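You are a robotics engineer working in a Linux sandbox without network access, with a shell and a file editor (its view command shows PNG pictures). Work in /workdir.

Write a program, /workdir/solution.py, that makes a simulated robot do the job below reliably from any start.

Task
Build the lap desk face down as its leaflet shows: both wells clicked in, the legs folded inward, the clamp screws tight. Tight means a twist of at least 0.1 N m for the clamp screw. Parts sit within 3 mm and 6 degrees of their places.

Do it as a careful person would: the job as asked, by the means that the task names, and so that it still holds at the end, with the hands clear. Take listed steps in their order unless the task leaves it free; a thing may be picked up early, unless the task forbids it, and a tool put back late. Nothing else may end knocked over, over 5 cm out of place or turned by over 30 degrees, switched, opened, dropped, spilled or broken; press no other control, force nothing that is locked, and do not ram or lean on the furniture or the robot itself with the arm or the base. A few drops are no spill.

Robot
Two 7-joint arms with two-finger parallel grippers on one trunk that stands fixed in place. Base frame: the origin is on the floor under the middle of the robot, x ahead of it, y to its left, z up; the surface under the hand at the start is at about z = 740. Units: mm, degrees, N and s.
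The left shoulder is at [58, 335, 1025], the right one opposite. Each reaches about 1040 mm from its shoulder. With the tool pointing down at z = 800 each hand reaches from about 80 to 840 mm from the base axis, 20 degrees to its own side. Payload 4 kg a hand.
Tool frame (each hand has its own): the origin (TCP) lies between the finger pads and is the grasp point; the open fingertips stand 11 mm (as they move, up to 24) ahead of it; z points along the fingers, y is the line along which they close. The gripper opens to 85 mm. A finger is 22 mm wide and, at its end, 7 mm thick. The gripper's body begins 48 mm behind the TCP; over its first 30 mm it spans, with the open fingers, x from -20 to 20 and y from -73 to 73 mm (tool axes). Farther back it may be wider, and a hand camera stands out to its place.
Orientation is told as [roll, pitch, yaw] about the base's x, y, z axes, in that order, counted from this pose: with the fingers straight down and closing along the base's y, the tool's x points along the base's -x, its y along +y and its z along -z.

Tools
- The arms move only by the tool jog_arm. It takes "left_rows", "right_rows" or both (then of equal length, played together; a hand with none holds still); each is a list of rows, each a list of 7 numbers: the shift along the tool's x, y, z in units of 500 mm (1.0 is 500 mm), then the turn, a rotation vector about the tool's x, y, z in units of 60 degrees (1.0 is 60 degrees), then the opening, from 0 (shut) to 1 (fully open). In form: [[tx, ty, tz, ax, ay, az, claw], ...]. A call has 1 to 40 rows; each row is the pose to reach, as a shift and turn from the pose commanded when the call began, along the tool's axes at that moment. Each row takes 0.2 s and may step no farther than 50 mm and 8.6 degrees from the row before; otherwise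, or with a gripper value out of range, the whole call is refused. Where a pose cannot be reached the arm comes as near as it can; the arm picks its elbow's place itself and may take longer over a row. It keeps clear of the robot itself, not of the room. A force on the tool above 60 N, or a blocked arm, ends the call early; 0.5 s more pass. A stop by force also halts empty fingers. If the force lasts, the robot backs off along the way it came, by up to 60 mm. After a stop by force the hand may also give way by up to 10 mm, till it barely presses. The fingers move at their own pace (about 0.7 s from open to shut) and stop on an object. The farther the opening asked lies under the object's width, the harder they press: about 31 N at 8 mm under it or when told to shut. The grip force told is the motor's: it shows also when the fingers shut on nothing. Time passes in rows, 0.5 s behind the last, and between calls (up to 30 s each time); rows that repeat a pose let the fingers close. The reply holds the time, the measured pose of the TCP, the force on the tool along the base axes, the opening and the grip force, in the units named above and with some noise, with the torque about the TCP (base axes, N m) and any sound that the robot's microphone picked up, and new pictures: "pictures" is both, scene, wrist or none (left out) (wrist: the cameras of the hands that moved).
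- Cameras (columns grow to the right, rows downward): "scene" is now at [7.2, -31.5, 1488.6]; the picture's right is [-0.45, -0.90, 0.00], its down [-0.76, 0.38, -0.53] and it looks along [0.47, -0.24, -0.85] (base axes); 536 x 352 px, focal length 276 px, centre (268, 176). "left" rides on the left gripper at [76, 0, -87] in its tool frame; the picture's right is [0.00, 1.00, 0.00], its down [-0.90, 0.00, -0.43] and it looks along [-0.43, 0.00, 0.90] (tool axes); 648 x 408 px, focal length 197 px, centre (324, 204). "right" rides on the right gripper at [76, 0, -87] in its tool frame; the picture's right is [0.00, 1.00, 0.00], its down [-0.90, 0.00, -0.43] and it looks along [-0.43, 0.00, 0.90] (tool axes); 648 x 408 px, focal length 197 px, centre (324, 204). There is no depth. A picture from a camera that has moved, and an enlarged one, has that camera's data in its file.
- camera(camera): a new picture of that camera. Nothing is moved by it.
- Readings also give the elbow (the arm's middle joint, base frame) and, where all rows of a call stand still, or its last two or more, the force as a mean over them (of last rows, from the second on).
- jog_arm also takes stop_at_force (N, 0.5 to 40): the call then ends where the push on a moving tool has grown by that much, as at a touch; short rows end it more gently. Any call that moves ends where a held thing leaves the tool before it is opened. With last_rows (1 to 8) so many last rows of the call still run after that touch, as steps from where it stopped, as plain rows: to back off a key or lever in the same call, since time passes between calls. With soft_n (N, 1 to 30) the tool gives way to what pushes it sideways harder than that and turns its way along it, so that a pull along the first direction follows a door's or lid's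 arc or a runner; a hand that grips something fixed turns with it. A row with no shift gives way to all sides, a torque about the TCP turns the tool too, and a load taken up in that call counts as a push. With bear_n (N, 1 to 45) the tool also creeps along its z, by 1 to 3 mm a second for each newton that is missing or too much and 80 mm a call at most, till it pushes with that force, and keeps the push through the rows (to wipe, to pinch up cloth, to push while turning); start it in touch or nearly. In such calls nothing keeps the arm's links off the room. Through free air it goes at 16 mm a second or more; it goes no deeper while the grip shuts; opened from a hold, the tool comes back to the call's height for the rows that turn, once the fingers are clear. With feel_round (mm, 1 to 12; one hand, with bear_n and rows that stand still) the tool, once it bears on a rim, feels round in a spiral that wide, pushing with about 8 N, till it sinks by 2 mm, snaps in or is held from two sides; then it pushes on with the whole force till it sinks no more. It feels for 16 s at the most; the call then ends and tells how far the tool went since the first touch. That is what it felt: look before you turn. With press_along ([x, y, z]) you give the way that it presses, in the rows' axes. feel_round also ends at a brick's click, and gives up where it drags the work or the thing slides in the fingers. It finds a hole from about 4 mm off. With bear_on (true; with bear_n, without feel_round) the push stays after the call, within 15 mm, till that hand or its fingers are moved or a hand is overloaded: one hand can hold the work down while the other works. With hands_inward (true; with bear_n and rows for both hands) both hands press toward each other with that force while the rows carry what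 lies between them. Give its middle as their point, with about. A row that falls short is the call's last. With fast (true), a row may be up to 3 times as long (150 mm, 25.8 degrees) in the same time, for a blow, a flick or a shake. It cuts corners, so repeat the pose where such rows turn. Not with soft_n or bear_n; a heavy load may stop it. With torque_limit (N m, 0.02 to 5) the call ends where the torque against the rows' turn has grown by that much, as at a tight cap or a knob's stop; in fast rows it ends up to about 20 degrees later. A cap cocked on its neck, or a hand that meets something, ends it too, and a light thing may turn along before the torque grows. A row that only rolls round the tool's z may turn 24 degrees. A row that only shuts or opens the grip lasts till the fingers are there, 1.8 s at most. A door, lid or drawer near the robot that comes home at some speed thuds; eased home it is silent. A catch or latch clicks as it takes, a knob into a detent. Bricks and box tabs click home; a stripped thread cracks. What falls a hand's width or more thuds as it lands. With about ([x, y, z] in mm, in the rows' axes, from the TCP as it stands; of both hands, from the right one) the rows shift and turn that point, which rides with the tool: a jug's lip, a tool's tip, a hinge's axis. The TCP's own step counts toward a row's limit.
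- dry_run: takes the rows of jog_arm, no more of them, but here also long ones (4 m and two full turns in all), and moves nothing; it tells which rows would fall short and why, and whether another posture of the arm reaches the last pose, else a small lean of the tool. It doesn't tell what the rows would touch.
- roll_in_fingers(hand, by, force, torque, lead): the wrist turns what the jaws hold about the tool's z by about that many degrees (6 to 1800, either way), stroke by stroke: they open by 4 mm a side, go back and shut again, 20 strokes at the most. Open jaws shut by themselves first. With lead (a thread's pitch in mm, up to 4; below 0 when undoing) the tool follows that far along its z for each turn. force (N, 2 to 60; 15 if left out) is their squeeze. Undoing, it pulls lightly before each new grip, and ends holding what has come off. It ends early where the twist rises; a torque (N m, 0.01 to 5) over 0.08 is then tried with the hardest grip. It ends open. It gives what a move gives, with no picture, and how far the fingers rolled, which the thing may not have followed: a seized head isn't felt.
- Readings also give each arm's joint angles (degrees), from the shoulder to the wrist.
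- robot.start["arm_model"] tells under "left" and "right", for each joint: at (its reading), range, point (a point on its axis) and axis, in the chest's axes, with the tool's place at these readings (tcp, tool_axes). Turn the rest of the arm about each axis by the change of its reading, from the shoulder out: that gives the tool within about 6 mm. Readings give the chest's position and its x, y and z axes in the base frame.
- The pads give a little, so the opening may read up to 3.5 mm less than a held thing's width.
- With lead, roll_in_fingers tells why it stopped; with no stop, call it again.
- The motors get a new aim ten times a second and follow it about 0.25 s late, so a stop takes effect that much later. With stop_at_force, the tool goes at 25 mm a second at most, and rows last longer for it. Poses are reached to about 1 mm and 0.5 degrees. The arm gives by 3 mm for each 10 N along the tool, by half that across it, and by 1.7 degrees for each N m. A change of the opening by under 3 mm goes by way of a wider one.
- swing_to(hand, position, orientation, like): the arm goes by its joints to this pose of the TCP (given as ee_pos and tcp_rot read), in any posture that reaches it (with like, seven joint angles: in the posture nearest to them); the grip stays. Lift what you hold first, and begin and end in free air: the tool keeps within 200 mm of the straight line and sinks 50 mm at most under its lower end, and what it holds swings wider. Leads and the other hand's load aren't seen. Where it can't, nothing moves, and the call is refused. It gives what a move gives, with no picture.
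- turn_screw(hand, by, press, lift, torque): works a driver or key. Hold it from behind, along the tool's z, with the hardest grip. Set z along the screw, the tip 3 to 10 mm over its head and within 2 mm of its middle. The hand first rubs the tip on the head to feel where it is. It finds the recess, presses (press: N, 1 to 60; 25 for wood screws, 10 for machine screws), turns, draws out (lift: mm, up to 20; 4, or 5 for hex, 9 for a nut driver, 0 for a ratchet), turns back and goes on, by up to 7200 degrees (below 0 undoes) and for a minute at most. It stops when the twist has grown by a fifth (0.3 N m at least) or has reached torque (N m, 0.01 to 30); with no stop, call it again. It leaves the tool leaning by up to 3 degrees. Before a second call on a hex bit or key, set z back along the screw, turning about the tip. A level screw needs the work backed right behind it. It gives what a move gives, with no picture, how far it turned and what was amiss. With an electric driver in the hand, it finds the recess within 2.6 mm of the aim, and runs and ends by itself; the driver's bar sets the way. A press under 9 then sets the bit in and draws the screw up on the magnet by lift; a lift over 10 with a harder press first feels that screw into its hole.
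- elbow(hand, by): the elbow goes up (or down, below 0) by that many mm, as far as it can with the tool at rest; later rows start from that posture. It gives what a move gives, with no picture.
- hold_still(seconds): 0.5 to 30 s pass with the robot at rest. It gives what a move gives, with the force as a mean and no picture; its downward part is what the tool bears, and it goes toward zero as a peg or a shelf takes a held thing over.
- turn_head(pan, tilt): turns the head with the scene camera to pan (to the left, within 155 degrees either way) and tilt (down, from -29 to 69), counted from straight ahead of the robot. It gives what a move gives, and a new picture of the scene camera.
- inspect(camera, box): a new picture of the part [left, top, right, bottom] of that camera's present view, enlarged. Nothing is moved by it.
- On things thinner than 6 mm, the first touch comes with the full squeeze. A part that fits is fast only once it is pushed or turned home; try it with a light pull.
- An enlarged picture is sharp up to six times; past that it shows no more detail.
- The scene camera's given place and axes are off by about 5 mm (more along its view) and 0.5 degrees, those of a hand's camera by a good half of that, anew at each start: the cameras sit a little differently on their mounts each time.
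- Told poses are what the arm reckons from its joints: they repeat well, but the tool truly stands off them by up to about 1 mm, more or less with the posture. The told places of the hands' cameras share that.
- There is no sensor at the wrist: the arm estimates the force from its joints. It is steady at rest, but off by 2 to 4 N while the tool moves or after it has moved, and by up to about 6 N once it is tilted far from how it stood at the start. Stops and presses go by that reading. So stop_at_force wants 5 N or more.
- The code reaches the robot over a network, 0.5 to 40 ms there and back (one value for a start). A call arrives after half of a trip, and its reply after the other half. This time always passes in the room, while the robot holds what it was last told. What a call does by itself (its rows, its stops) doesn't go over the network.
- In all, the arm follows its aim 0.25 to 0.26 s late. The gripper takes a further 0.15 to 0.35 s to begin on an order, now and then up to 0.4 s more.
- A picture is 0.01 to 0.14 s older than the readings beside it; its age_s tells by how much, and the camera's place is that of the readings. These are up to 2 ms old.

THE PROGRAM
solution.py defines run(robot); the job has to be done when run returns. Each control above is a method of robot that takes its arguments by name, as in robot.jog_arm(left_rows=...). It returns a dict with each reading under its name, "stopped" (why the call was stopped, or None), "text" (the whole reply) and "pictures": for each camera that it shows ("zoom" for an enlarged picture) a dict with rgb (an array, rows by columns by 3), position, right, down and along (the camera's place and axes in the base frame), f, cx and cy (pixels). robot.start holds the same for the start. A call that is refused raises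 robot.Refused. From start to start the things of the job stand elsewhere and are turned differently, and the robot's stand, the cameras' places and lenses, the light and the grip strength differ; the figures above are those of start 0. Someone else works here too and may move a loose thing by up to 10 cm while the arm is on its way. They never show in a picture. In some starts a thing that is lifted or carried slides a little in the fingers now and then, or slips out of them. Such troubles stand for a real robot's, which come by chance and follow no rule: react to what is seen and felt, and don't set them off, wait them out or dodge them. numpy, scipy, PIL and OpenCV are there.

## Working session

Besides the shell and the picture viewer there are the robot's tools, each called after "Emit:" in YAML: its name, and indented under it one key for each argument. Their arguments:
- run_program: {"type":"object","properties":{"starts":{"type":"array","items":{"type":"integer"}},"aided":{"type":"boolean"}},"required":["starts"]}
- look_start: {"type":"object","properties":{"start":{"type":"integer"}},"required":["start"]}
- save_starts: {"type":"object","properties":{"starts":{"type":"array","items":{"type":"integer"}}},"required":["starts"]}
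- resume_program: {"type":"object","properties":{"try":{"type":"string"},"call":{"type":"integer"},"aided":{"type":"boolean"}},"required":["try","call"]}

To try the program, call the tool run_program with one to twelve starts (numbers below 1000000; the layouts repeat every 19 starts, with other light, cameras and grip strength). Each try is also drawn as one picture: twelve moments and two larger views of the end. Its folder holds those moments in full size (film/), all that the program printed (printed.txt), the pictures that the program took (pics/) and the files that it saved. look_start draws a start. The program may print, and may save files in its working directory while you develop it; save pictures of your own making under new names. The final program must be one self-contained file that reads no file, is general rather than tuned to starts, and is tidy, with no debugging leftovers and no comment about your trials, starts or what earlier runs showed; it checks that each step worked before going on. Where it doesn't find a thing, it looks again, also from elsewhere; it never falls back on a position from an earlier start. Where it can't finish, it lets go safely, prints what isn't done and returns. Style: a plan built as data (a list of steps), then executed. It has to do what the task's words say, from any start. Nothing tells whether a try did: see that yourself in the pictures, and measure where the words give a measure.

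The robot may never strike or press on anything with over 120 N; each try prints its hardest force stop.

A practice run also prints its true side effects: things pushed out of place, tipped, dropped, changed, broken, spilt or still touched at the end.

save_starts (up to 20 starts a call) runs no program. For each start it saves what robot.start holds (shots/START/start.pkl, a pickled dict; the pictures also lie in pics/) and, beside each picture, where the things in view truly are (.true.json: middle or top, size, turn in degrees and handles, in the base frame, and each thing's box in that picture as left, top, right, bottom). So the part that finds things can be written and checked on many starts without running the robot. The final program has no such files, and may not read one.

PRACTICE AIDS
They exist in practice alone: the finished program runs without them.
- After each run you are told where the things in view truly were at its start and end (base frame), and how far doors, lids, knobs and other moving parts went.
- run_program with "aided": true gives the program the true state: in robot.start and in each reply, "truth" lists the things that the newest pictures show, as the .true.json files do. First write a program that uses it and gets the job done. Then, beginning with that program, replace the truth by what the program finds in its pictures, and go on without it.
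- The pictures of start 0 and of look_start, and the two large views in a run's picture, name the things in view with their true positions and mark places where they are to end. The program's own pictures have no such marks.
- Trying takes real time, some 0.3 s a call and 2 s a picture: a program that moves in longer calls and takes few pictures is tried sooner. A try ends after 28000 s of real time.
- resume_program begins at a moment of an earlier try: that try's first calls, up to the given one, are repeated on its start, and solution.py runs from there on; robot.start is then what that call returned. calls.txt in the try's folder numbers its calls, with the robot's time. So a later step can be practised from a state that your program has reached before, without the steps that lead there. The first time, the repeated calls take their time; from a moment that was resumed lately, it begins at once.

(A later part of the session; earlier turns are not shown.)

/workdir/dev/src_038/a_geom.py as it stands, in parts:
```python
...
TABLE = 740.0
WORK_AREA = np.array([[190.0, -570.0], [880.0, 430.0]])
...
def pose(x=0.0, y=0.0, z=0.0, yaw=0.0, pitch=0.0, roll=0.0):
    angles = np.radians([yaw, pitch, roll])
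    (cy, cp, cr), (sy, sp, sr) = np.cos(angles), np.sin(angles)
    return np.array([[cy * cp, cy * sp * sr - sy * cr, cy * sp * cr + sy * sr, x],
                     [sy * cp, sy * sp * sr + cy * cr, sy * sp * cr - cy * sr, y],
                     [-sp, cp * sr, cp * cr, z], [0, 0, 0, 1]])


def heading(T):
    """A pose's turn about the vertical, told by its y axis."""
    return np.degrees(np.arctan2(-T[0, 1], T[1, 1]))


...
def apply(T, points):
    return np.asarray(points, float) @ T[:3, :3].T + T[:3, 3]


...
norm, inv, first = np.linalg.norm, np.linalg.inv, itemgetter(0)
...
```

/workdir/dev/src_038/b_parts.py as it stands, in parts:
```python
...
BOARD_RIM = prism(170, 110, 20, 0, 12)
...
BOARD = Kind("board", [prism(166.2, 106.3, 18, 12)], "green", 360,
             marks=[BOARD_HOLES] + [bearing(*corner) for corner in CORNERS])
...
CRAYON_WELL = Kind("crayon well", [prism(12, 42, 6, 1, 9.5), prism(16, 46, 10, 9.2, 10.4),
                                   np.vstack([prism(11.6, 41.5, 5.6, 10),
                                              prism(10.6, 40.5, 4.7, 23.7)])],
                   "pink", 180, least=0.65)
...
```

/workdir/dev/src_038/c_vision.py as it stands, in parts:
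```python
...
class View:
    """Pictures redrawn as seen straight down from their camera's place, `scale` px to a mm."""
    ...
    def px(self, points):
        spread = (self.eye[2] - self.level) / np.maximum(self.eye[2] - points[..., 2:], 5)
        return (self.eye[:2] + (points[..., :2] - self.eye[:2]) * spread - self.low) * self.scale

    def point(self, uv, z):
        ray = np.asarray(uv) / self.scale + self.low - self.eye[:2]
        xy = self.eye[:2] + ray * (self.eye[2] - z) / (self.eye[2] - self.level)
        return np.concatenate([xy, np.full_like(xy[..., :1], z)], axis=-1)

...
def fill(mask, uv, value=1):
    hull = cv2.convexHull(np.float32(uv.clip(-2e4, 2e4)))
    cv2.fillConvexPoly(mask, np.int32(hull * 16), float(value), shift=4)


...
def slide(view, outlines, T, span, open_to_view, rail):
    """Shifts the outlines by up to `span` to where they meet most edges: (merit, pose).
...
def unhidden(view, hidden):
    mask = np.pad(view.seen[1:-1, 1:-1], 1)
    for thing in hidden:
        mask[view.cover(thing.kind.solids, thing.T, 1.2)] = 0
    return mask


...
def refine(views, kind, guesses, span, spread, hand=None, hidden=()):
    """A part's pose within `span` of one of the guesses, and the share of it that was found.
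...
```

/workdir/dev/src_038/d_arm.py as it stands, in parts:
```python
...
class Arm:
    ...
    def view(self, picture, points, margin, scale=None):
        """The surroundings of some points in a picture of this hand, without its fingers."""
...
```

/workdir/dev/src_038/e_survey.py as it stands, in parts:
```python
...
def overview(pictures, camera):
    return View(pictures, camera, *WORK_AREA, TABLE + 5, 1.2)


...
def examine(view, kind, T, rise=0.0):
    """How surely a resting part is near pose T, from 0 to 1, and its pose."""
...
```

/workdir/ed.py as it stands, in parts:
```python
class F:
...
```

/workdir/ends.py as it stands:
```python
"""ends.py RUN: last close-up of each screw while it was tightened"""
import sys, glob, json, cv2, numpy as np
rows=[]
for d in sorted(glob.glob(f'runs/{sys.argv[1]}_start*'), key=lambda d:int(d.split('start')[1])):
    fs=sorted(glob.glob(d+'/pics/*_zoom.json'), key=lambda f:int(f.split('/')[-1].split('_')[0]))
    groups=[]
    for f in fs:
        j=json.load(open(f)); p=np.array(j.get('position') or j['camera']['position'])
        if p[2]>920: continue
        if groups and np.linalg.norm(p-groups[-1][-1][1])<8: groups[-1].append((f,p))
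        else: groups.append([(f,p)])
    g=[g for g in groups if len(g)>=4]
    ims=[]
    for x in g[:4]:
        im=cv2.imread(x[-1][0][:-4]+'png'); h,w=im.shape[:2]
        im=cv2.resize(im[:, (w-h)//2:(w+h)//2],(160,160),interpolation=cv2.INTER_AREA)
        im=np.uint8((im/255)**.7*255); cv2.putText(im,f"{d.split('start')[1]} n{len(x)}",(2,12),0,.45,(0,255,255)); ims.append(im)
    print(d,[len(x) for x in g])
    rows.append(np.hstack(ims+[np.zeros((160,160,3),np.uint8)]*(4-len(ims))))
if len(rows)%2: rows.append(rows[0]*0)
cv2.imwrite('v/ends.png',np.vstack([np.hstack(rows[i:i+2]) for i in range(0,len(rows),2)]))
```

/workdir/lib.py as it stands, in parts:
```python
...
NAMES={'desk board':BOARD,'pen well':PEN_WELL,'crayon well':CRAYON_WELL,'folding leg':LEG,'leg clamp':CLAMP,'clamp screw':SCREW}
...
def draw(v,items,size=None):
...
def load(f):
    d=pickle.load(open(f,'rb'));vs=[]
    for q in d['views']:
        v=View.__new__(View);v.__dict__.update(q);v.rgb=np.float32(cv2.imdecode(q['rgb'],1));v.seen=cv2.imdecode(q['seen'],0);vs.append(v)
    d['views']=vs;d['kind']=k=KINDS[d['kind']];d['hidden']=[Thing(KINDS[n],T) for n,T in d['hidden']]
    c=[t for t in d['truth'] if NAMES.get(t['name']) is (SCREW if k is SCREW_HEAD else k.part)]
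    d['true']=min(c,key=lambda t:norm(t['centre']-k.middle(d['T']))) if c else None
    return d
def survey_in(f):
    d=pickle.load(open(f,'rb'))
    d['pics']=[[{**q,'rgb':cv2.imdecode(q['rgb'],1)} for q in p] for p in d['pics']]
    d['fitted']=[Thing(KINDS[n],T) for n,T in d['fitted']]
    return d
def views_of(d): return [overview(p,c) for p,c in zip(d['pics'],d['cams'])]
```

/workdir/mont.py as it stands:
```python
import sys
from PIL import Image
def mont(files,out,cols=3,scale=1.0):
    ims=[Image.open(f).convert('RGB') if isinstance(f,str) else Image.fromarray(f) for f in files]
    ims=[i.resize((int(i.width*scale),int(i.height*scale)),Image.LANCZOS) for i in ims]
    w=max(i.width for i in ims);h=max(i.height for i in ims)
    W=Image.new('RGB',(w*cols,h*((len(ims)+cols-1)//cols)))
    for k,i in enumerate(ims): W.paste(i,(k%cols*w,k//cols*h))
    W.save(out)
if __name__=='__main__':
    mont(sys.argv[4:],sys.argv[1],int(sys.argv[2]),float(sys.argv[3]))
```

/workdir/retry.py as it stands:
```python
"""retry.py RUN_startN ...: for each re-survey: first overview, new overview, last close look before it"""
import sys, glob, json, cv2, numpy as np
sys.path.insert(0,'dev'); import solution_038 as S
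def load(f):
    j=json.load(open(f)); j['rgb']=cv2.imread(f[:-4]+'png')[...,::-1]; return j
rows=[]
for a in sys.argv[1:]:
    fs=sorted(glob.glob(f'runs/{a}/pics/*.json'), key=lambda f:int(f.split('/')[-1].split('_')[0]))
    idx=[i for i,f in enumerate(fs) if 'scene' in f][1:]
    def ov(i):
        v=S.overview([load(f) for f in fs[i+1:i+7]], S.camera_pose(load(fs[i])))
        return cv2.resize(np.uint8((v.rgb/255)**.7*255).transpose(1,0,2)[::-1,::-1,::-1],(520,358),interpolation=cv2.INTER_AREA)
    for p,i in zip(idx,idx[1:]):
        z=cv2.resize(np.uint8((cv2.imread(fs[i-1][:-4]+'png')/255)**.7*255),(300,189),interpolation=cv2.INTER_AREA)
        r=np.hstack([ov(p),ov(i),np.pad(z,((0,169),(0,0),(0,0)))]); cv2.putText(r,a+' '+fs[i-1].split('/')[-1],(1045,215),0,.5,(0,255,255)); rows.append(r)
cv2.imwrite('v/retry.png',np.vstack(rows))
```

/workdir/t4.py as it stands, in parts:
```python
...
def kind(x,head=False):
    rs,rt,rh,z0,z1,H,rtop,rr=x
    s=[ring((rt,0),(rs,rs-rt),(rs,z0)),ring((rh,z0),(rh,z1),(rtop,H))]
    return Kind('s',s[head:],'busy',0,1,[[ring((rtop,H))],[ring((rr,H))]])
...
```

View /workdir/v/retry.png

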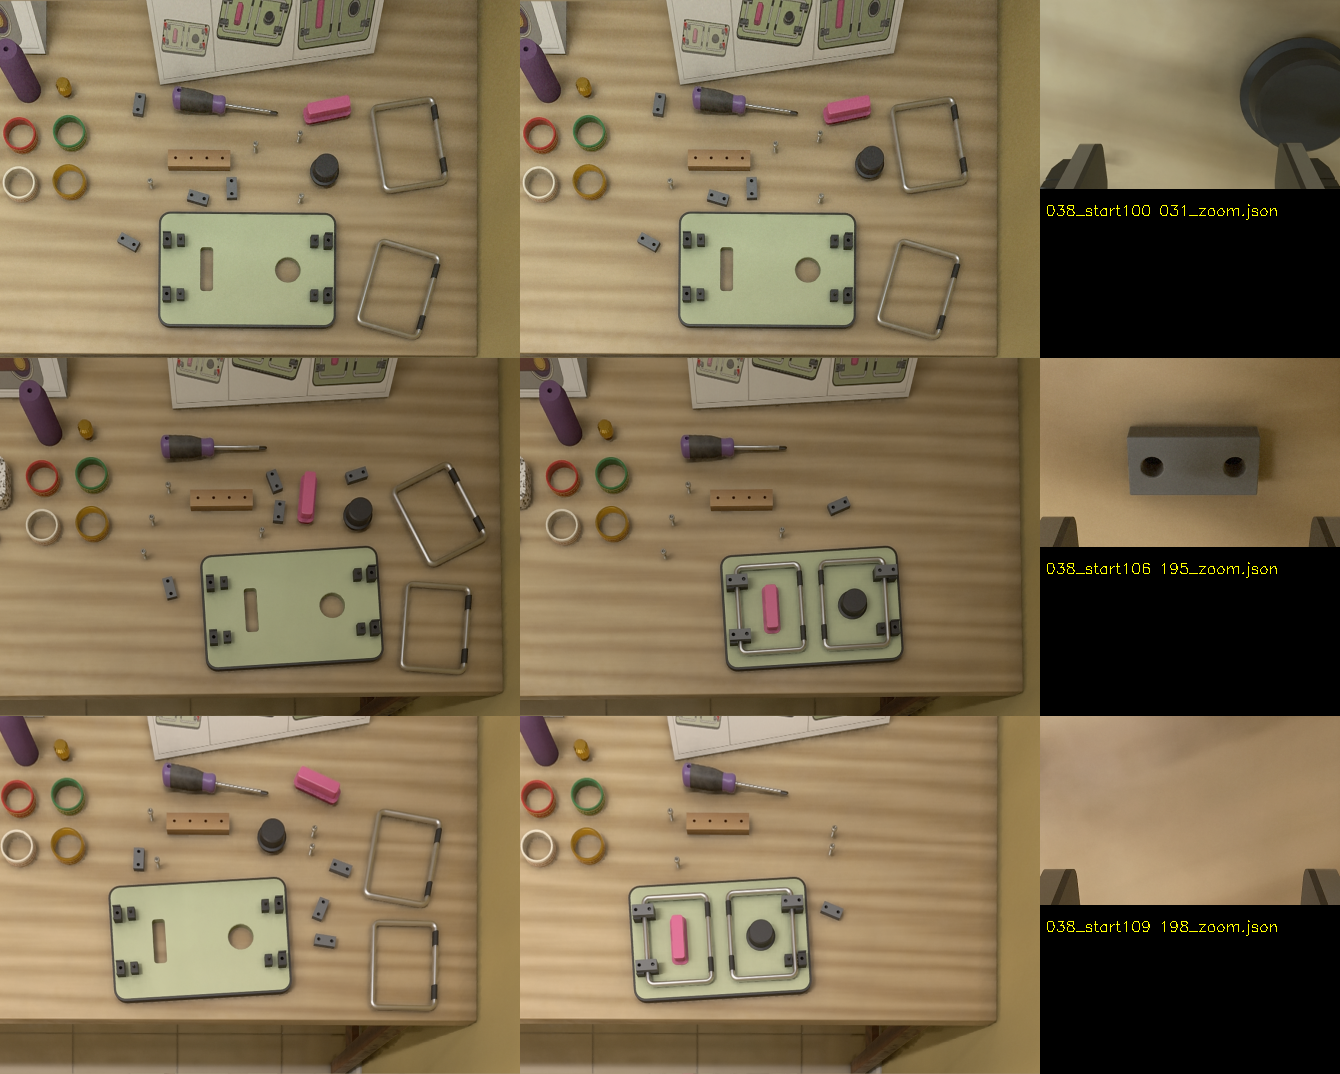

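```bash
cd /workdir && grep -l "slipped out" runs/*/printed.txt | tr '\n' ' '; echo; for f in $(grep -l "slipped out" runs/0{26,31,32,34,37}_*/log.txt); do echo "## $f"; grep -B7 -A1 -m1 "slipped out" $f | cut -c1-230; grep -m1 "   truth \[" $f | cut -c1-400; done; cat dev/inj2.py; sed -n 1,40p lib.py; cat t12.py
```

```text
runs/032_start11/printed.txt runs/037_start50/printed.txt 
## runs/032_start11/log.txt
 121.9 #62    r jog_a 3x[0.0, 0.0, 0.0, 0.0, 0.0, 0.0, 30.0]  p[372.7, -347.2, 811.6] r[0.0, 0.1, 175.4] F[1.8, -0.2, 0.5] T0.08 g29.5/0.0 q3,7=1.2,0.2 ey-343
 123.2 #63    r jog_a 2x[0.0, 0.0, 0.0, 0.0, 0.0, 0.0, 24.0]  p[372.7, -347.2, 811.6] r[0.0, 0.1, 175.4] F[1.6, -0.1, 0.4] T0.06 g23.6/0.1 q3,7=1.2,0.2 ey-343
 123.2 #64 SEE 016 see_loose leg s0.81 mid[ 369.23 -410.92  744.67] ypr[-94.54   0.     0.  ] d[ 1.63 -3.91 -0.33] TRUE [369, -411, 745] y-95 t0
 124.3 #65    r jog_a 2x[1.8, 3.8, 10.3, -0.0, -0.0, -0.1, 24.0]  p[374.0, -350.8, 801.9] r[-0.1, 0.1, 175.4] F[1.3, -0.6, 0.1] T0.06 g23.6/0.1 q3,7=1.0,0.9 ey-346
 126.8 #66    r jog_a 10x[0.0, 0.0, 36.0, 0.0, 0.0, -0.0, 24.0] {'stop_at_force': 7} p[374.0, -350.8, 765.7] r[0.0, 0.1, 175.4] F[1.4, -1.0, -0.1] T0.25 g23.6/0.0 q3,7=0.7,1.1 ey-349
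 128.1 #67    r jog_a 2x[0.0, 0.0, 0.0, 0.0, 0.0, 0.0, 0.0]  p[373.9, -350.8, 765.7] r[-0.1, 0.1, 175.4] F[1.3, -1.2, 0.2] T0.21 g10.0/38.7 q3,7=0.7,1.1 ey-350
 130.1 #68    r jog_a 6x[0.0, 0.0, -58.0, -0.0, 0.0, -0.0, 0.0]  p[373.4, -351.0, 821.0] r[0.0, 0.1, 175.4] F[1.3, -1.1, -0.3] T0.07 g0.0/31.4 q3,7=1.2,0.7 ey-345 stopped in row 6 (right hand): the held thing left the tool; the co
 130.1 #68 !! pick the leg slipped out of the fingers
 130.1 #68 !! fit the leg slipped out of the fingers
## runs/037_start50/log.txt
 132.4 #75    r jog_a 9x[7.5, 0.0, 35.2, 0.0, 0.0, 0.0, 24.0] {'stop_at_force': 7} p[311.9, -295.1, 767.1] r[0.0, -11.9, -173.9] F[0.9, -0.3, -1.4] T-0.07 g24.0/0.1 q3,7=0.3,-0.2 ey-305
 133.8 #76    r jog_a 2x[0.0, 0.0, 0.0, 0.0, 0.0, 0.0, 0.0]  p[311.9, -295.1, 767.1] r[0.0, -11.9, -173.9] F[-0.3, -0.8, -1.7] T-0.12 g10.0/34.9 q3,7=0.3,-0.2 ey-305
 135.4 #77    r jog_a 6x[-12.1, 0.0, -56.7, -0.0, 0.0, -0.0, 0.0]  p[311.2, -295.4, 824.8] r[-0.1, -11.9, -173.9] F[1.9, 0.6, -1.9] T-0.19 g10.0/34.9 q3,7=0.4,-0.3 ey-313
 135.4 #77 == insert leg 1
 136.8 #78    r jog_a 4x[3.2, -0.2, -0.7, -0.0, 12.0, -0.0, 0.0]  p[314.5, -294.7, 825.4] r[-0.2, -0.2, -173.9] F[2.9, 0.3, -1.6] T-0.01 g10.0/35.5 q3,7=0.1,-0.7 ey-318
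 137.5 #79    r jog_a 1x[0.0, 0.0, -3.7, 0.0, 0.0, 0.0, 0.0]  p[314.9, -294.6, 828.8] r[-0.2, -0.2, -173.9] F[2.4, 0.4, -1.0] T-0.1 g10.0/34.5 q3,7=0.1,-0.7 ey-319
 139.7 #80    r swing   p[380.2, -104.5, 828.4] r[0.0, 0.1, -175.3] F[-0.1, 3.1, 1.7] T-0.09 g0.0/27.8 q3,7=-0.5,-30.6 ey-218 stopped (right hand): the held thing left the tool; the commanded pose is now the measured one
 139.7 #80 !! insert the leg slipped out of the fingers
 139.7 #80 !! fit the leg slipped out of the fingers
 148.8 #89    truth [('board', 345, -70, 755, 0), ('g leg', 356, -322, 745, 0), ('g leg', 544, -359, 745, 0), ('clamp', 411, 146, 744, 0), ('clamp', 649, -190, 744, 0), ('clamp', 512, -39, 744, 0), ('clamp', 520, -107, 744, 0), ('screw', 455, 203, 751, 0)]

_insert, _dropped, _rng = Builder.insert, set(), []
def _drop(self, seat):
    arm, load = self.arm, self.arm.load
    if not _rng: _rng.append(np.random.default_rng(int(abs(sum(self.robot.start['left_ee_pos'])) * 10) + SEED))
    cost, goal = best_goal(arm, self.terrain(), load, self.goals(seat, load.kind))
    if seat.name not in _dropped and cost < DETOUR:
        _dropped.add(seat.name); p, share = _rng[0].random(2)
        if p < PROB:
            G = shifted(goal @ inv(load.T), z=HOVER); share = min(1, share * 1.1)
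            seat.outlook = arm, shifted(goal @ inv(load.T), z=35)
            T = between(arm.aim, G, share)
            if arm.strain(T) == np.inf: T[:3, :3] = G[:3, :3]
            self.travel(arm, T)
            note('DROP', seat.name, round(share, 2), apply(inv(self.board), load.kind.middle(arm.T @ load.T)))
            arm.load = None; arm.open_to(load.width + 4); arm.open_to(0); raise Trouble('dropped on purpose')
    return _insert(self, seat)
Builder.insert = _drop
Builder.tighten = lambda *a: None
SEED, PROB = 0, 0.4
import glob,pickle,time,sys,os
for f in sorted(glob.glob('src/[a-y]_*.py')): exec(compile(open(f).read(),f,'exec'))
from mont import mont
np.set_printoptions(precision=2,suppress=True,linewidth=200)
NAMES={'desk board':BOARD,'pen well':PEN_WELL,'crayon well':CRAYON_WELL,'folding leg':LEG,'leg clamp':CLAMP,'clamp screw':SCREW}
def six(T): 
    e=Rotation.from_matrix(T[:3,:3]).as_euler('xyz',degrees=True);return np.r_[T[:3,3],e[::-1]]
def tool(p):
    T=pose(*p['tcp']);T[:3,:3]=p['R'];return T
def hview(p,centre,r,scale=None,fix=np.eye(4)):
    cam=camera_pose(p)@fix;c=np.array(centre,float)
    v=View([p],cam,c[:2]-r,c[:2]+r,c[2],scale or p['f']/norm(c-cam[:3,3]))
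    v.seen[v.cover(fingers(p['gap']),tool(p),.4 if scale is None else 8)]=0
    return v
def draw(v,items,size=None):
    im=np.uint8((v.rgb/255)**.7*255);im[v.seen==0]=im[v.seen==0]*.6+np.array([0,0,90])
    k=size/max(im.shape) if size else 1
    im=cv2.resize(im,None,fx=k,fy=k,interpolation=cv2.INTER_CUBIC if k>1 else cv2.INTER_AREA)
    for kind,T in items:
        for s in kind.outlines:
            for u in (v.px(apply(T,silhouette(v,s,T)[0]))+.5)*k-.5:
                u=np.round(u).astype(int)
                if 0<=u[0]<im.shape[1] and 0<=u[1]<im.shape[0]: im[u[1],u[0]]=(0,255,255) if kind is CRAYON_WELL else (255,0,0)
    return im
KINDS={k.name:k for k in (BOARD,SCREW_HEAD)+PARTS};KINDS['lying']=LYING_SCREW
def load(f):
    d=pickle.load(open(f,'rb'));vs=[]
    for q in d['views']:
        v=View.__new__(View);v.__dict__.update(q);v.rgb=np.float32(cv2.imdecode(q['rgb'],1));v.seen=cv2.imdecode(q['seen'],0);vs.append(v)
    d['views']=vs;d['kind']=k=KINDS[d['kind']];d['hidden']=[Thing(KINDS[n],T) for n,T in d['hidden']]
    c=[t for t in d['truth'] if NAMES.get(t['name']) is (SCREW if k is SCREW_HEAD else k.part)]
    d['true']=min(c,key=lambda t:norm(t['centre']-k.middle(d['T']))) if c else None
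    return d
def survey_in(f):
    d=pickle.load(open(f,'rb'))
    d['pics']=[[{**q,'rgb':cv2.imdecode(q['rgb'],1)} for q in p] for p in d['pics']]
    d['fitted']=[Thing(KINDS[n],T) for n,T in d['fitted']]
    return d
def views_of(d): return [overview(p,c) for p,c in zip(d['pics'],d['cams'])]
from lib import *
import lib
def short(t): return (t.kind.name[:3] if t.kind is t.kind.part else 'LY',*six(t.T)[:2].round().astype(int).tolist(),round(t.sureness,2))
def job(a):
    run,n=a.split(':');d=survey_in(f'runs/{run}/survey1.pkl');S0=Survey(views_of(d),d['board'],d['fitted'],[],None)
    d=survey_in(f'runs/{run}/survey{n}.pkl');S=Survey(views_of(d),d['board'],d['fitted'],[],S0)
    S2=Survey(views_of(d),d['board'],d['fitted'],S.loose*9,S0)
    return a,round(min(t.sureness for t in S0.loose),2),len(S0.loose),[short(t) for t in S.loose if t.sureness<.45],'\n    false:',[short(t) for t in S2.loose if all(apart(t.T,u.T)[0]>u.kind.radius+20 for u in S.loose)]
from multiprocessing import Pool
with Pool(2) as p:
    for r in p.map(job,sys.argv[1:]): print(*r)
```

```bash
cd /workdir && for d in runs/033_*; do echo "## $d"; grep -E "DROP|   truth \[" $d/log.txt | python3 -c "
import sys,re,ast
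last=None
for l in sys.stdin:
    if 'DROP' in l: last=l.strip()[:70]
    elif last:
        t=ast.literal_eval(l.split('truth')[1].strip())
        z={'g leg':745,'clamp':744,'screw':751,' well':752.5}
        print('  ',last,[x for x in t if x[0]!='board' and (x[4]>2 or abs(x[3]-z[x[0]])>1)]); last=None
"; done 2>&1 | cut -c1-220
```

```text
## runs/033_start0
   72.1 #33 DROP pen well 0.85 [84.55 31.12 62.18] [(' well', 362, -196, 765, 0)]
   188.1 #97 DROP leg 1 0.08 [254.77 271.44  62.87] []
   347.7 #188 DROP clamp 2 0.51 [-179.68  102.88   61.15] [('clamp', 439, 106, 744, 180)]
   464.6 #244 DROP clamp 3 0.79 [53.37 14.17 67.75] [('clamp', 379, -117, 762, 162)]
## runs/033_start1
   67.0 #32 DROP pen well 0.42 [ 91.41 115.75  60.  ] [(' well', 526, -158, 753, 180)]
## runs/033_start13
   69.9 #33 DROP pen well 0.69 [106.02  59.8   61.1 ] [(' well', 419, -160, 771, 15)]
## runs/033_start15
   103.9 #53 DROP crayon well 0.8 [-54.94  42.05  60.52] [(' well', 494, -76, 764, 0)]
## runs/033_start2
   111.8 #54 DROP crayon well 0.5 [  7.39 155.68  59.06] [(' well', 556, -65, 761, 0)]
   410.6 #224 DROP leg 1 0.21 [204.47 183.15  62.54] []
   525.2 #293 DROP clamp 1 0.08 [-253.7   127.96   52.24] []
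   705.6 #386 DROP clamp 2 0.8 [-161.15  -25.98   67.86] [('clamp', 355, 125, 751, 20)]
   873.7 #478 DROP clamp 3 0.09 [116.23 214.69  51.89] [('clamp', 357, 136, 751, 19)]
   978.5 #543 DROP screw 1 0.42 [-168.63   84.4    64.64] [('screw', 464, 131, 750, 35)]
## runs/033_start3
   276.6 #157 DROP clamp 3 0.51 [ 94.11 130.28  61.11] []
   767.1 #440 DROP screw 3 0.84 [126.54  -0.49  73.64] [('screw', 406, -147, 756, 80)]
## runs/033_start4
   135.2 #74 DROP leg 1 0.4 [161.57  22.8   62.85] [('g leg', 452, -249, 763, 11)]
## runs/033_start5
   104.9 #54 DROP crayon well 0.17 [112.04 255.39  58.7 ] []
   643.9 #361 DROP clamp 4 1 [139.89  52.42  72.24] [('clamp', 408, -184, 767, 0), ('screw', 601, -143, 744, 80)]
   707.3 #390 DROP screw 1 0.06 [-183.47  151.29   57.59] [('screw', 601, -143, 744, 80), ('screw', 511, 135, 744, 80)]
   844.8 #466 DROP screw 3 0.83 [ 99.48 -19.56  70.75] [('screw', 601, -143, 744, 80), ('screw', 325, -141, 756, 76)]
## runs/033_start6
   75.8 #32 DROP pen well 0.05 [ 95.45 182.38  59.43] []
   163.2 #78 DROP crayon well 0.89 [-29.88  13.37  60.28] [(' well', 400, -68, 764, 0)]
   470.0 #253 DROP clamp 1 0.15 [-224.21  196.4    53.47] []
   578.0 #319 DROP clamp 3 0.31 [47.55 98.87 57.37] [('clamp', 547, -182, 744, 180)]
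   735.2 #409 DROP screw 2 0.12 [-30.83 226.88  59.3 ] [('screw', 612, -72, 744, 80)]
   823.8 #454 DROP screw 3 0.86 [159.05 -43.84  74.81] [('screw', 361, -256, 756, 80), ('screw', 612, -72, 744, 80)]
## runs/033_start7
   292.7 #158 DROP clamp 2 0.16 [-197.86  257.7    53.94] []
   482.1 #254 DROP clamp 3 0.72 [100.44   9.22  65.72] [('clamp', 384, -116, 758, 176)]
   678.8 #365 DROP screw 3 0.6 [71.3  29.09 68.62] [('screw', 376, -86, 763, 0)]
   773.1 #415 DROP screw 4 0.72 [129.01  44.36  74.7 ] [('screw', 391, -147, 782, 0)]
## runs/033_start8
   70.6 #33 DROP pen well 0.87 [88.26 28.97 61.98] [(' well', 373, -163, 765, 0)]
   158.0 #78 DROP crayon well 0.68 [-42.55  68.9   59.76] [(' well', 422, -35, 764, 0)]
   313.8 #170 DROP leg 2 0.43 [217.37 -33.39  63.04] [('g leg', 305, -287, 757, 8)]
   458.2 #249 DROP clamp 1 0.53 [-194.29   63.78   62.14] []
   624.0 #335 DROP clamp 4 0.09 [ 57.24 279.38  52.04] []
## runs/033_start9
```

```bash
cd /workdir && for x in "4 135.2" "8 313.8" "13 69.9" "0 464.6" "2 705.6" "7 482.1" "7 773.1"; do set -- $x; echo "## start $1"; awk -v t=$2 '/== look_over_table/{k++} $1>=t && (/   loose/ || /see_loose/ || /!! pick/ || /!! choose/|| /inserted/) {print "S" k, $0; if(++n>=7) exit}' runs/033_start$1/log.txt | sed -E "s/\('(screw|LYING)'[^)]*\),? ?//g" | cut -c1-260; done
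```

```text
## start 4
S2  144.2 #85    loose [('leg', 683, -280, 740, -7, 0.26), ('clamp', 616, -21, 740, 6, 0.89), ('clamp', 461, 170, 740, 47, 0.87), ('clamp', 606, 38, 740, 160, 0.85), ('clamp', 680, 208, 740, 174, 0.83), ]
S2  170.0 #93 SEE 017 see_loose leg s0.72 mid[ 685.16 -284.45  744.42] ypr[-7.18  0.    0.  ] d[ 2.59 -4.03 -0.58] TRUE [685, -284, 745] y-7 t0
S2  191.9 #104    inserted True
S2  195.7 #109 !! choose no leg is in sight and within reach
S3  205.9 #118    loose [('clamp', 616, -21, 740, 6, 0.88), ('clamp', 461, 170, 740, 47, 0.87), ('clamp', 606, 38, 740, 160, 0.86), ('clamp', 680, 208, 740, 174, 0.83), ]
S3  205.9 #118 !! choose no leg is in sight and within reach
S4  280.4 #162    loose [('clamp', 680, 207, 740, -6, 0.9), ('clamp', 616, -22, 740, 6, 0.9), ('clamp', 461, 171, 740, 47, 0.89), ('clamp', 606, 38, 740, 160, 0.89), ]
## start 8
S5  374.4 #210    loose [('leg', 301, -291, 740, -175, np.float64(0.1)), ('clamp', 560, 168, 740, 56, 0.92), ('clamp', 568, -48, 740, 28, 0.89), ('clamp', 508, 76, 740, 123, 0.87), ('clamp', 648, -141, 740, 75, 0.85), ]
S5  411.4 #222 SEE 035 see_loose leg s0.43 mid[ 301.84 -286.1   745.1 ] ypr[-174.28    0.      0.  ] d[0.42 5.08 0.1 ] TRUE [305, -287, 757] y-174 t8
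S5  433.5 #234    inserted True
S5  446.2 #243 SEE 041 see_loose clamp s0.89 mid[560.02 167.67 743.99] ypr[56.49  0.    0.  ] d[-0.43 -0.37 -0.31] TRUE [560, 167, 744] y56 t0
S6  472.0 #260    loose [('clamp', 427, 115, 740, 157, 0.88), ('clamp', 508, 76, 740, 123, 0.87), ('clamp', 648, -143, 740, 75, 0.85), ('clamp', 567, -49, 740, 28, 0.84), ]
S6  504.1 #268 SEE 044 see_loose clamp s0.98 mid[507.3   77.66 744.21] ypr[123.05   0.     0.  ] d[-0.51  1.44 -0.09] TRUE [507, 77, 744] y123 t0
S6  529.2 #279    inserted True
## start 13
S2   84.2 #44    loose [('leg', 517, -372, 740, 173, 0.37), ('leg', 316, -366, 740, -101, 0.33), ('crayo', 627, -170, 740, 135, 0.95), ('pen w', 421, -162, 752, 0, 0.56), ('clamp', 396, 234, 740, 35, 0.92), ('clamp', 504, -22, 740, 16, 0.88), ('clamp', 457, 20
S2  112.3 #52 SEE 007 see_loose pen well s0.48 mid[ 417.91 -160.57  765.51] ypr[0.18 0.   0.  ] d[-3.14  1.28  0.26] TRUE [419, -160, 771] y48 t15
S2  119.2 #56 !! pick the fingers did not get the pen well
S3  195.2 #103    loose [('leg', 517, -372, 740, 173, 0.37), ('leg', 316, -366, 740, -101, 0.33), ('crayo', 628, -170, 740, 136, 0.97), ('pen w', 421, -161, 752, 1, 0.54), ('clamp', 396, 234, 740, 35, 0.92), ('clamp', 504, -21, 740, 15, 0.89), ('clamp', 457, 2
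S3  219.2 #107 SEE 014 see_loose pen well s0.29 mid[ 418.85 -156.84  765.31] ypr[0.73 0.   0.  ] d[-2.1   4.6   0.06] TRUE [419, -159, 771] y48 t15
S3  219.2 #107 !! see_loose the pen well is not where it was
S3  219.2 #107 !! pick the pen well is not where it was
## start 0
S5  482.4 #255    loose [('clamp', 522, -93, 740, 173, 0.88), ('clamp', 381, -116, 752, 93, 0.27), ]
S5  505.6 #263 SEE 053 see_loose clamp s0.74 mid[522.63 -93.66 744.13] ypr[172.83   0.     0.  ] d[ 0.33 -0.9  -0.17] TRUE [522, -94, 744] y-7 t0
S5  527.0 #274    inserted True
S5  545.6 #287 SEE 059 see_loose clamp s0.34 mid[ 378.74 -118.09  756.32] ypr[87.51  0.    0.  ] d[-2.13 -2.58  0.02] TRUE [379, -117, 762] y-94 t162
S5  545.6 #287 !! see_loose the clamp is not where it was
S5  545.6 #287 !! pick the clamp is not where it was
S6  556.5 #299    loose [('clamp', 680, 0, 740, -180, np.float64(0.23)), ]
## start 2
S10  713.8 #397    loose [('clamp', 555, -65, 740, 177, 0.89), ('clamp', 633, -147, 740, 82, 0.85), ('clamp', 355, 126, 740, 92, 0.31), ]
S10  739.6 #405 SEE 059 see_loose clamp s0.49 mid[333.78  77.41 766.88] ypr[-83.84   0.81   0.21] d[8.08 0.78 0.31] TRUE [355, 125, 751] y96 t20
S10  746.7 #409 !! pick the fingers did not get the clamp
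S11  803.5 #447    loose [('clamp', 554, -64, 740, 178, 0.89), ('clamp', 633, -147, 740, 82, 0.86), ('clamp', 352, 137, 740, 81, 0.54), ]
S11  826.5 #451 SEE 063 see_loose clamp s0.74 mid[554.67 -65.37 744.26] ypr[177.49   0.     0.  ] d[ 0.18 -0.89 -0.04] TRUE [555, -66, 744] y-2 t0
S11  846.7 #462    inserted True
S11  865.5 #473 SEE 069 see_loose clamp s0.82 mid[ 632.01 -146.73  744.05] ypr[81.88  0.    0.  ] d[-0.66 -0.16 -0.25] TRUE [633, -148, 744] y-98 t0
## start 7
S5  499.9 #265    loose [('clamp', 587, -212, 740, 161, 0.89), ('clamp', 384, -116, 752, 28, 0.7), ]
S5  536.3 #275 SEE 049 see_loose clamp s0.96 mid[ 586.3  -210.66  744.09] ypr[161.26   0.     0.  ] d[-0.57  1.18 -0.21] TRUE [587, -211, 744] y-19 t0
S5  556.7 #287    inserted True
S5  566.5 #296 SEE 055 see_loose clamp s0.71 mid[ 384.14 -116.06  756.15] ypr[28.41  0.    0.  ] d[-0.23 -0.11 -0.15] TRUE [384, -116, 758] y-152 t176
S5  589.5 #308    inserted True
S5  600.9 #317 SEE 061 see_loose screw s0.85 mid[466.48 234.7  750.42] ypr[-0.09  0.    0.  ] d[-1.29 -0.12  0.09] TRUE [467, 235, 751] y-81 t0
S5  600.9 #317 SEE 062 see_loose LYING s0.26 mid[456.51 223.66 745.5 ] ypr[41.16  0.    0.  ] d[-11.26 -11.16  -0.04] TRUE [467, 235, 751] y-81 t0
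## start 7
S7  789.9 #428    loose []
S7  841.8 #445 SEE 090 see_loose screw s0.17 mid[596.96 302.26 750.32] ypr[94.74  0.    0.  ] d[ 4.62  4.04 -0.  ] TRUE [395, 135, 771] y110 t0
S7  841.8 #445 SEE 091 see_loose LYING s0.21 mid[585.32 288.52 745.51] ypr[15.84  0.    0.  ] d[-7.02 -9.71 -0.02] TRUE [395, 135, 771] y110 t0
S7  841.8 #445 !! see_loose the screw is not where it was
S7  841.8 #445 !! pick the screw is not where it was
S8  909.7 #488    loose [)]
S8  909.7 #488 !! choose no screw is in sight and within reach
```

```bash
cd /workdir && nproc && cat > t15.py <<'E'
from lib import *
def prop_up(view, kind, T, span, hidden=(), seed=0):
    mask, middle = unhidden(view, hidden), kind.middle(T)
    lean = min(25, 1600 / kind.radius)
    def place(x):
        there = view.point(view.px(middle), TABLE + kind.height / 2 + x[0])
        return pose(*there, heading(T) + x[1], *x[2:]) @ pose(z=-kind.height / 2)
    r = optimize.differential_evolution(lambda x: -slide(view, kind.outlines, place(x), span, mask, None)[0],
        [(0, 33), (-lean/2, lean/2), (-lean, lean), (-lean, lean)], maxiter=20, popsize=8, seed=seed, polish=False)
    return refine([view], kind, [place(r.x)], span, (3, 3, 3, 4 * bool(kind.period), 4, 4), hidden=hidden)
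def tilt(T): return np.degrees(np.arccos(T[2,2]))
def job(a):
    f,seed=a
    d=load(f);k=d['kind'];t=time.time();G=d['guesses'][len(d['guesses'])//2]
    T,s=prop_up(d['views'][0],k,G,14,d['hidden'],seed)
    tr=d['true']
    return f"{f[5:]} {k.name} flat {d['s']:.2f} -> {s:.2f} {k.middle(T)} y{heading(T):.0f} tilt {tilt(T):.1f} TRUE {tr['centre']} y{tr['yaw']} t{tr['tilt']} {time.time()-t:.0f}s", draw(d['views'][0],[(k,T)],420)
if __name__=='__main__':
    from multiprocessing import Pool
    cv2.setNumThreads(1)
    fs=[(f"runs/{a.split(':')[0]}/see{int(a.split(':')[1]):03d}.pkl",s) for a in sys.argv[1:] for s in (0,1)]
    with Pool(4) as p: R=p.map(job,fs)
    for r in R: print(r[0])
    ims=[np.pad(r[1],((0,420-r[1].shape[0]),(0,420-r[1].shape[1]),(0,0))) for r in R[::2]]
    ims+=[ims[0]*0]*(-len(ims)%3)
    cv2.imwrite('v/a.png',np.vstack([np.hstack(ims[i:i+3]) for i in range(0,len(ims),3)])[...,::-1])
E
time python3 t15.py 033_start8:35 033_start13:7 033_start13:14 033_start0:59 033_start7:55 033_start4:17
```

```text
2
033_start8/see035.pkl leg flat 0.43 -> 0.64 [ 306.03 -286.35  751.96] y-174 tilt 8.3 TRUE [305.0, -287.0, 757.0] y-174.0 t8 17s
033_start8/see035.pkl leg flat 0.43 -> 0.63 [ 306.01 -286.36  751.96] y-174 tilt 8.3 TRUE [305.0, -287.0, 757.0] y-174.0 t8 17s
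033_start13/see007.pkl pen well flat 0.48 -> 0.87 [ 419.12 -159.75  769.55] y5 tilt 16.5 TRUE [419.0, -160.0, 771.0] y48.0 t15 12s
033_start13/see007.pkl pen well flat 0.48 -> 0.90 [ 419.16 -159.77  769.37] y12 tilt 17.3 TRUE [419.0, -160.0, 771.0] y48.0 t15 12s
033_start13/see014.pkl pen well flat 0.29 -> 0.89 [ 419.24 -159.21  770.1 ] y11 tilt 14.8 TRUE [419.0, -159.0, 771.0] y48.0 t15 12s
033_start13/see014.pkl pen well flat 0.29 -> 0.88 [ 419.24 -159.21  770.11] y-0 tilt 14.8 TRUE [419.0, -159.0, 771.0] y48.0 t15 11s
033_start0/see059.pkl clamp flat 0.34 -> 0.81 [ 378.26 -116.38  762.76] y86 tilt 17.7 TRUE [379.0, -117.0, 762.0] y-94.0 t162 16s
033_start0/see059.pkl clamp flat 0.34 -> 0.81 [ 378.26 -116.42  762.73] y86 tilt 17.7 TRUE [379.0, -117.0, 762.0] y-94.0 t162 16s
033_start7/see055.pkl clamp flat 0.71 -> 0.88 [ 383.82 -115.75  757.04] y28 tilt 5.0 TRUE [384.0, -116.0, 758.0] y-152.0 t176 14s
033_start7/see055.pkl clamp flat 0.71 -> 0.88 [ 383.82 -115.76  757.03] y28 tilt 4.9 TRUE [384.0, -116.0, 758.0] y-152.0 t176 13s
033_start4/see017.pkl leg flat 0.72 -> 0.60 [ 685.53 -284.13  751.  ] y-8 tilt 6.5 TRUE [685.0, -284.0, 745.0] y-7.0 t0 11s
033_start4/see017.pkl leg flat 0.72 -> 0.58 [ 685.07 -285.45  745.3 ] y-8 tilt 14.4 TRUE [685.0, -284.0, 745.0] y-7.0 t0 10s
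real	0m44.086s
user	1m26.264s
sys	0m0.389s
```

View /workdir/v/a.png

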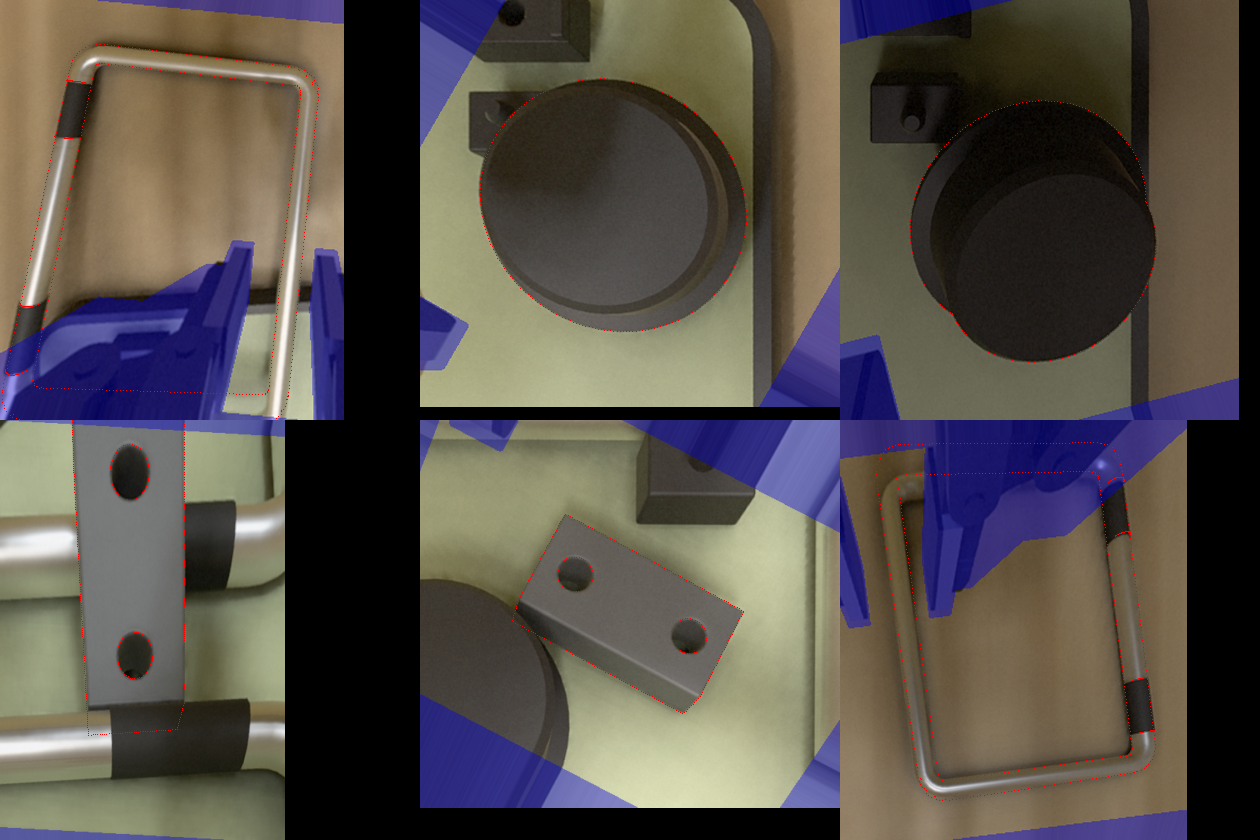

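```bash
cd /workdir && cat ed.py && cat > e13.py <<'E'
from ed import F
with F('e') as f:
    f.r('''def overview(pictures, camera):
    return View(pictures, camera, *WORK_AREA, TABLE + 5, 1.2)
''','''def overview(pictures, camera):
    return View(pictures, camera, *WORK_AREA, TABLE + 5, MAP_SCALE)


def on_map(points):
    return (points[..., :2] - WORK_AREA[0]) * MAP_SCALE


def relief(board, things):
    """A map of how high the board and these things stand over the table."""
    bodies = [apply(board, solid) for solid in sum(BOARD.outlines, [BOARD_RIM])]
    bodies += [apply(thing.T, solid) for thing in things for solid in thing.kind.solids]
    height = np.zeros((np.ptp(WORK_AREA, axis=0)[::-1] * MAP_SCALE).astype(int), np.float32)
    for body in sorted(bodies, key=lambda body: body[:, 2].max()):
        fill(height, on_map(body), body[:, 2].max() - TABLE)
    return height


def resting(height, kind, T):
    """The pose in which a part comes to rest on a relief, straight under or over pose T."""
    level = pose(*kind.middle(T)[:2], TABLE, yaw=heading(T))
    x, y, z = kind.underside.T
    lift = ndimage.map_coordinates(height.T, on_map(apply(level, kind.underside)).T, order=0) - z
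    if lift.max() < 1:
        return level
    *slopes, rise = optimize.linprog((0, 0, 1), -np.c_[x, y, np.ones_like(z)], -lift,
                                     bounds=[(-0.5, 0.5), (-0.5, 0.5), (0, None)]).x
    pitch, roll = np.degrees(np.arctan(slopes))
    return level @ pose(z=rise, pitch=-pitch, roll=roll)
''')
with F('a') as f:
    f.r('''[880.0, 430.0]])
''','''[880.0, 430.0]])
MAP_SCALE = 1.2     # px to a mm in overviews and maps of the work area
''')
with F('b') as f:
    f.r('''    def patch(self, margin):''','''    @cached_property
    def underside(self):
        """Points spread over the bottom of each of the part's bodies."""
        grid = self.patch(0, 1 + self.radius / 50)[:, :2]
        return np.array([(*xy, solid[:, 2].min()) for solid in self.solids
                         for xy in grid[Delaunay(solid[:, :2]).find_simplex(grid) >= 0]])

    def patch(self, margin, step=7):''')
    f.r("np.mgrid[x:u:7, y:v:7, 1:2]","np.mgrid[x:u:step, y:v:step, 1:2]")
with F('a') as f:
    f.r("from scipy.spatial.transform","from scipy.spatial import Delaunay\nfrom scipy.spatial.transform")
E
python3 e13.py && cat > t16.py <<'E'
from lib import *
def tilt(T): return np.degrees(np.arccos(min(1,T[2,2])))
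for a in sys.argv[1:]:
    run,n=a.split(':');d=survey_in(f'runs/{run}/survey{n}.pkl');H=relief(d['board'],d['fitted']);v=views_of(d)[0]
    for t in d['truth']:
        k=NAMES.get(t['name'])
        if k in (None,BOARD) or any(norm(f.kind.middle(f.T)-t['centre'])<8 for f in d['fitted']): continue
        if t['centre'][2]-TABLE-k.height/2>1.5 or 3<t['tilt']<70:
            t0=time.time()
            R=[resting(H,k,pose(*np.add(t['centre'],j),yaw=t['yaw']+(90 if k is CRAYON_WELL else 0))) for j in ((0,0,0),(2,0,0),(-2,0,0),(0,2,0),(0,-2,0))]
            dt=time.time()-t0
            s,T=examine(v,k,R[0])
            print(a,k.name,t['centre'],t['tilt'],[(round(float(k.middle(T)[2]),1),round(float(tilt(T)))) for T in R],f'sure {s:.2f}',k.middle(T),f'{dt/5:.3f}s',len(k.underside))
E
python3 t16.py 033_start4:2 033_start8:5 033_start13:2 033_start0:5 033_start2:10 033_start7:5 033_start7:7
```

```text
class F:
    def __init__(s,n): import glob; s.f=glob.glob(f'/workdir/src/{n}_*.py')[0]; s.s=open(s.f).read()
    def __enter__(s): return s
    def __exit__(s,e,*a):
        if not e: open(s.f,'w').write(s.s)
    def r(s,a,b):
        assert s.s.count(a)==1,(s.s.count(a),a); s.s=s.s.replace(a,b)
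    def cut(s,a,b,new):
        assert s.s.count(a)==1,(s.s.count(a),a); i=s.s.index(a);j=s.s.index(b,i) if b else len(s.s); s.s=s.s[:i]+new+s.s[j:]
033_start4:2 leg [452.0, -249.0, 763.0] 11 [(763.5, 11), (763.6, 11), (762.7, 10), (762.9, 10), (763.3, 11)] sure 0.36 [ 452.12 -249.3   763.47] 0.005s 590
033_start8:5 leg [305.0, -287.0, 757.0] 8 [(759.5, 10), (759.5, 10), (759.5, 10), (759.5, 10), (755.9, 7)] sure 0.18 [ 302.01 -284.15  759.46] 0.003s 590
033_start13:2 pen well [419.0, -160.0, 771.0] 15 [(765.8, 1), (765.7, 1), (765.8, 1), (765.7, 1), (765.8, 1)] sure 0.65 [ 420.83 -161.48  765.76] 0.008s 2353
033_start0:5 clamp [379.0, -117.0, 762.0] 162 [(766.3, 0), (766.3, 0), (766.3, 0), (766.3, 0), (763.3, 20)] sure 0.32 [ 378.46 -115.63  766.3 ] 0.004s 392
033_start2:10 clamp [355.0, 125.0, 751.0] 20 [(750.7, 19), (750.7, 19), (750.7, 19), (750.4, 18), (751.2, 21)] sure 0.68 [355.33 125.46 750.67] 0.002s 392
033_start7:5 clamp [384.0, -116.0, 758.0] 176 [(757.2, 6), (756.3, 0), (757.3, 7), (757.3, 7), (756.3, 0)] sure 0.73 [ 383.91 -115.76  757.22] 0.002s 392
033_start7:7 screw [391.0, -147.0, 782.0] 0 [(780.9, 0), (780.9, 0), (780.9, 0), (780.9, 0), (780.9, 0)] sure 0.29 [ 391.05 -146.93  780.93] 0.002s 92
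```

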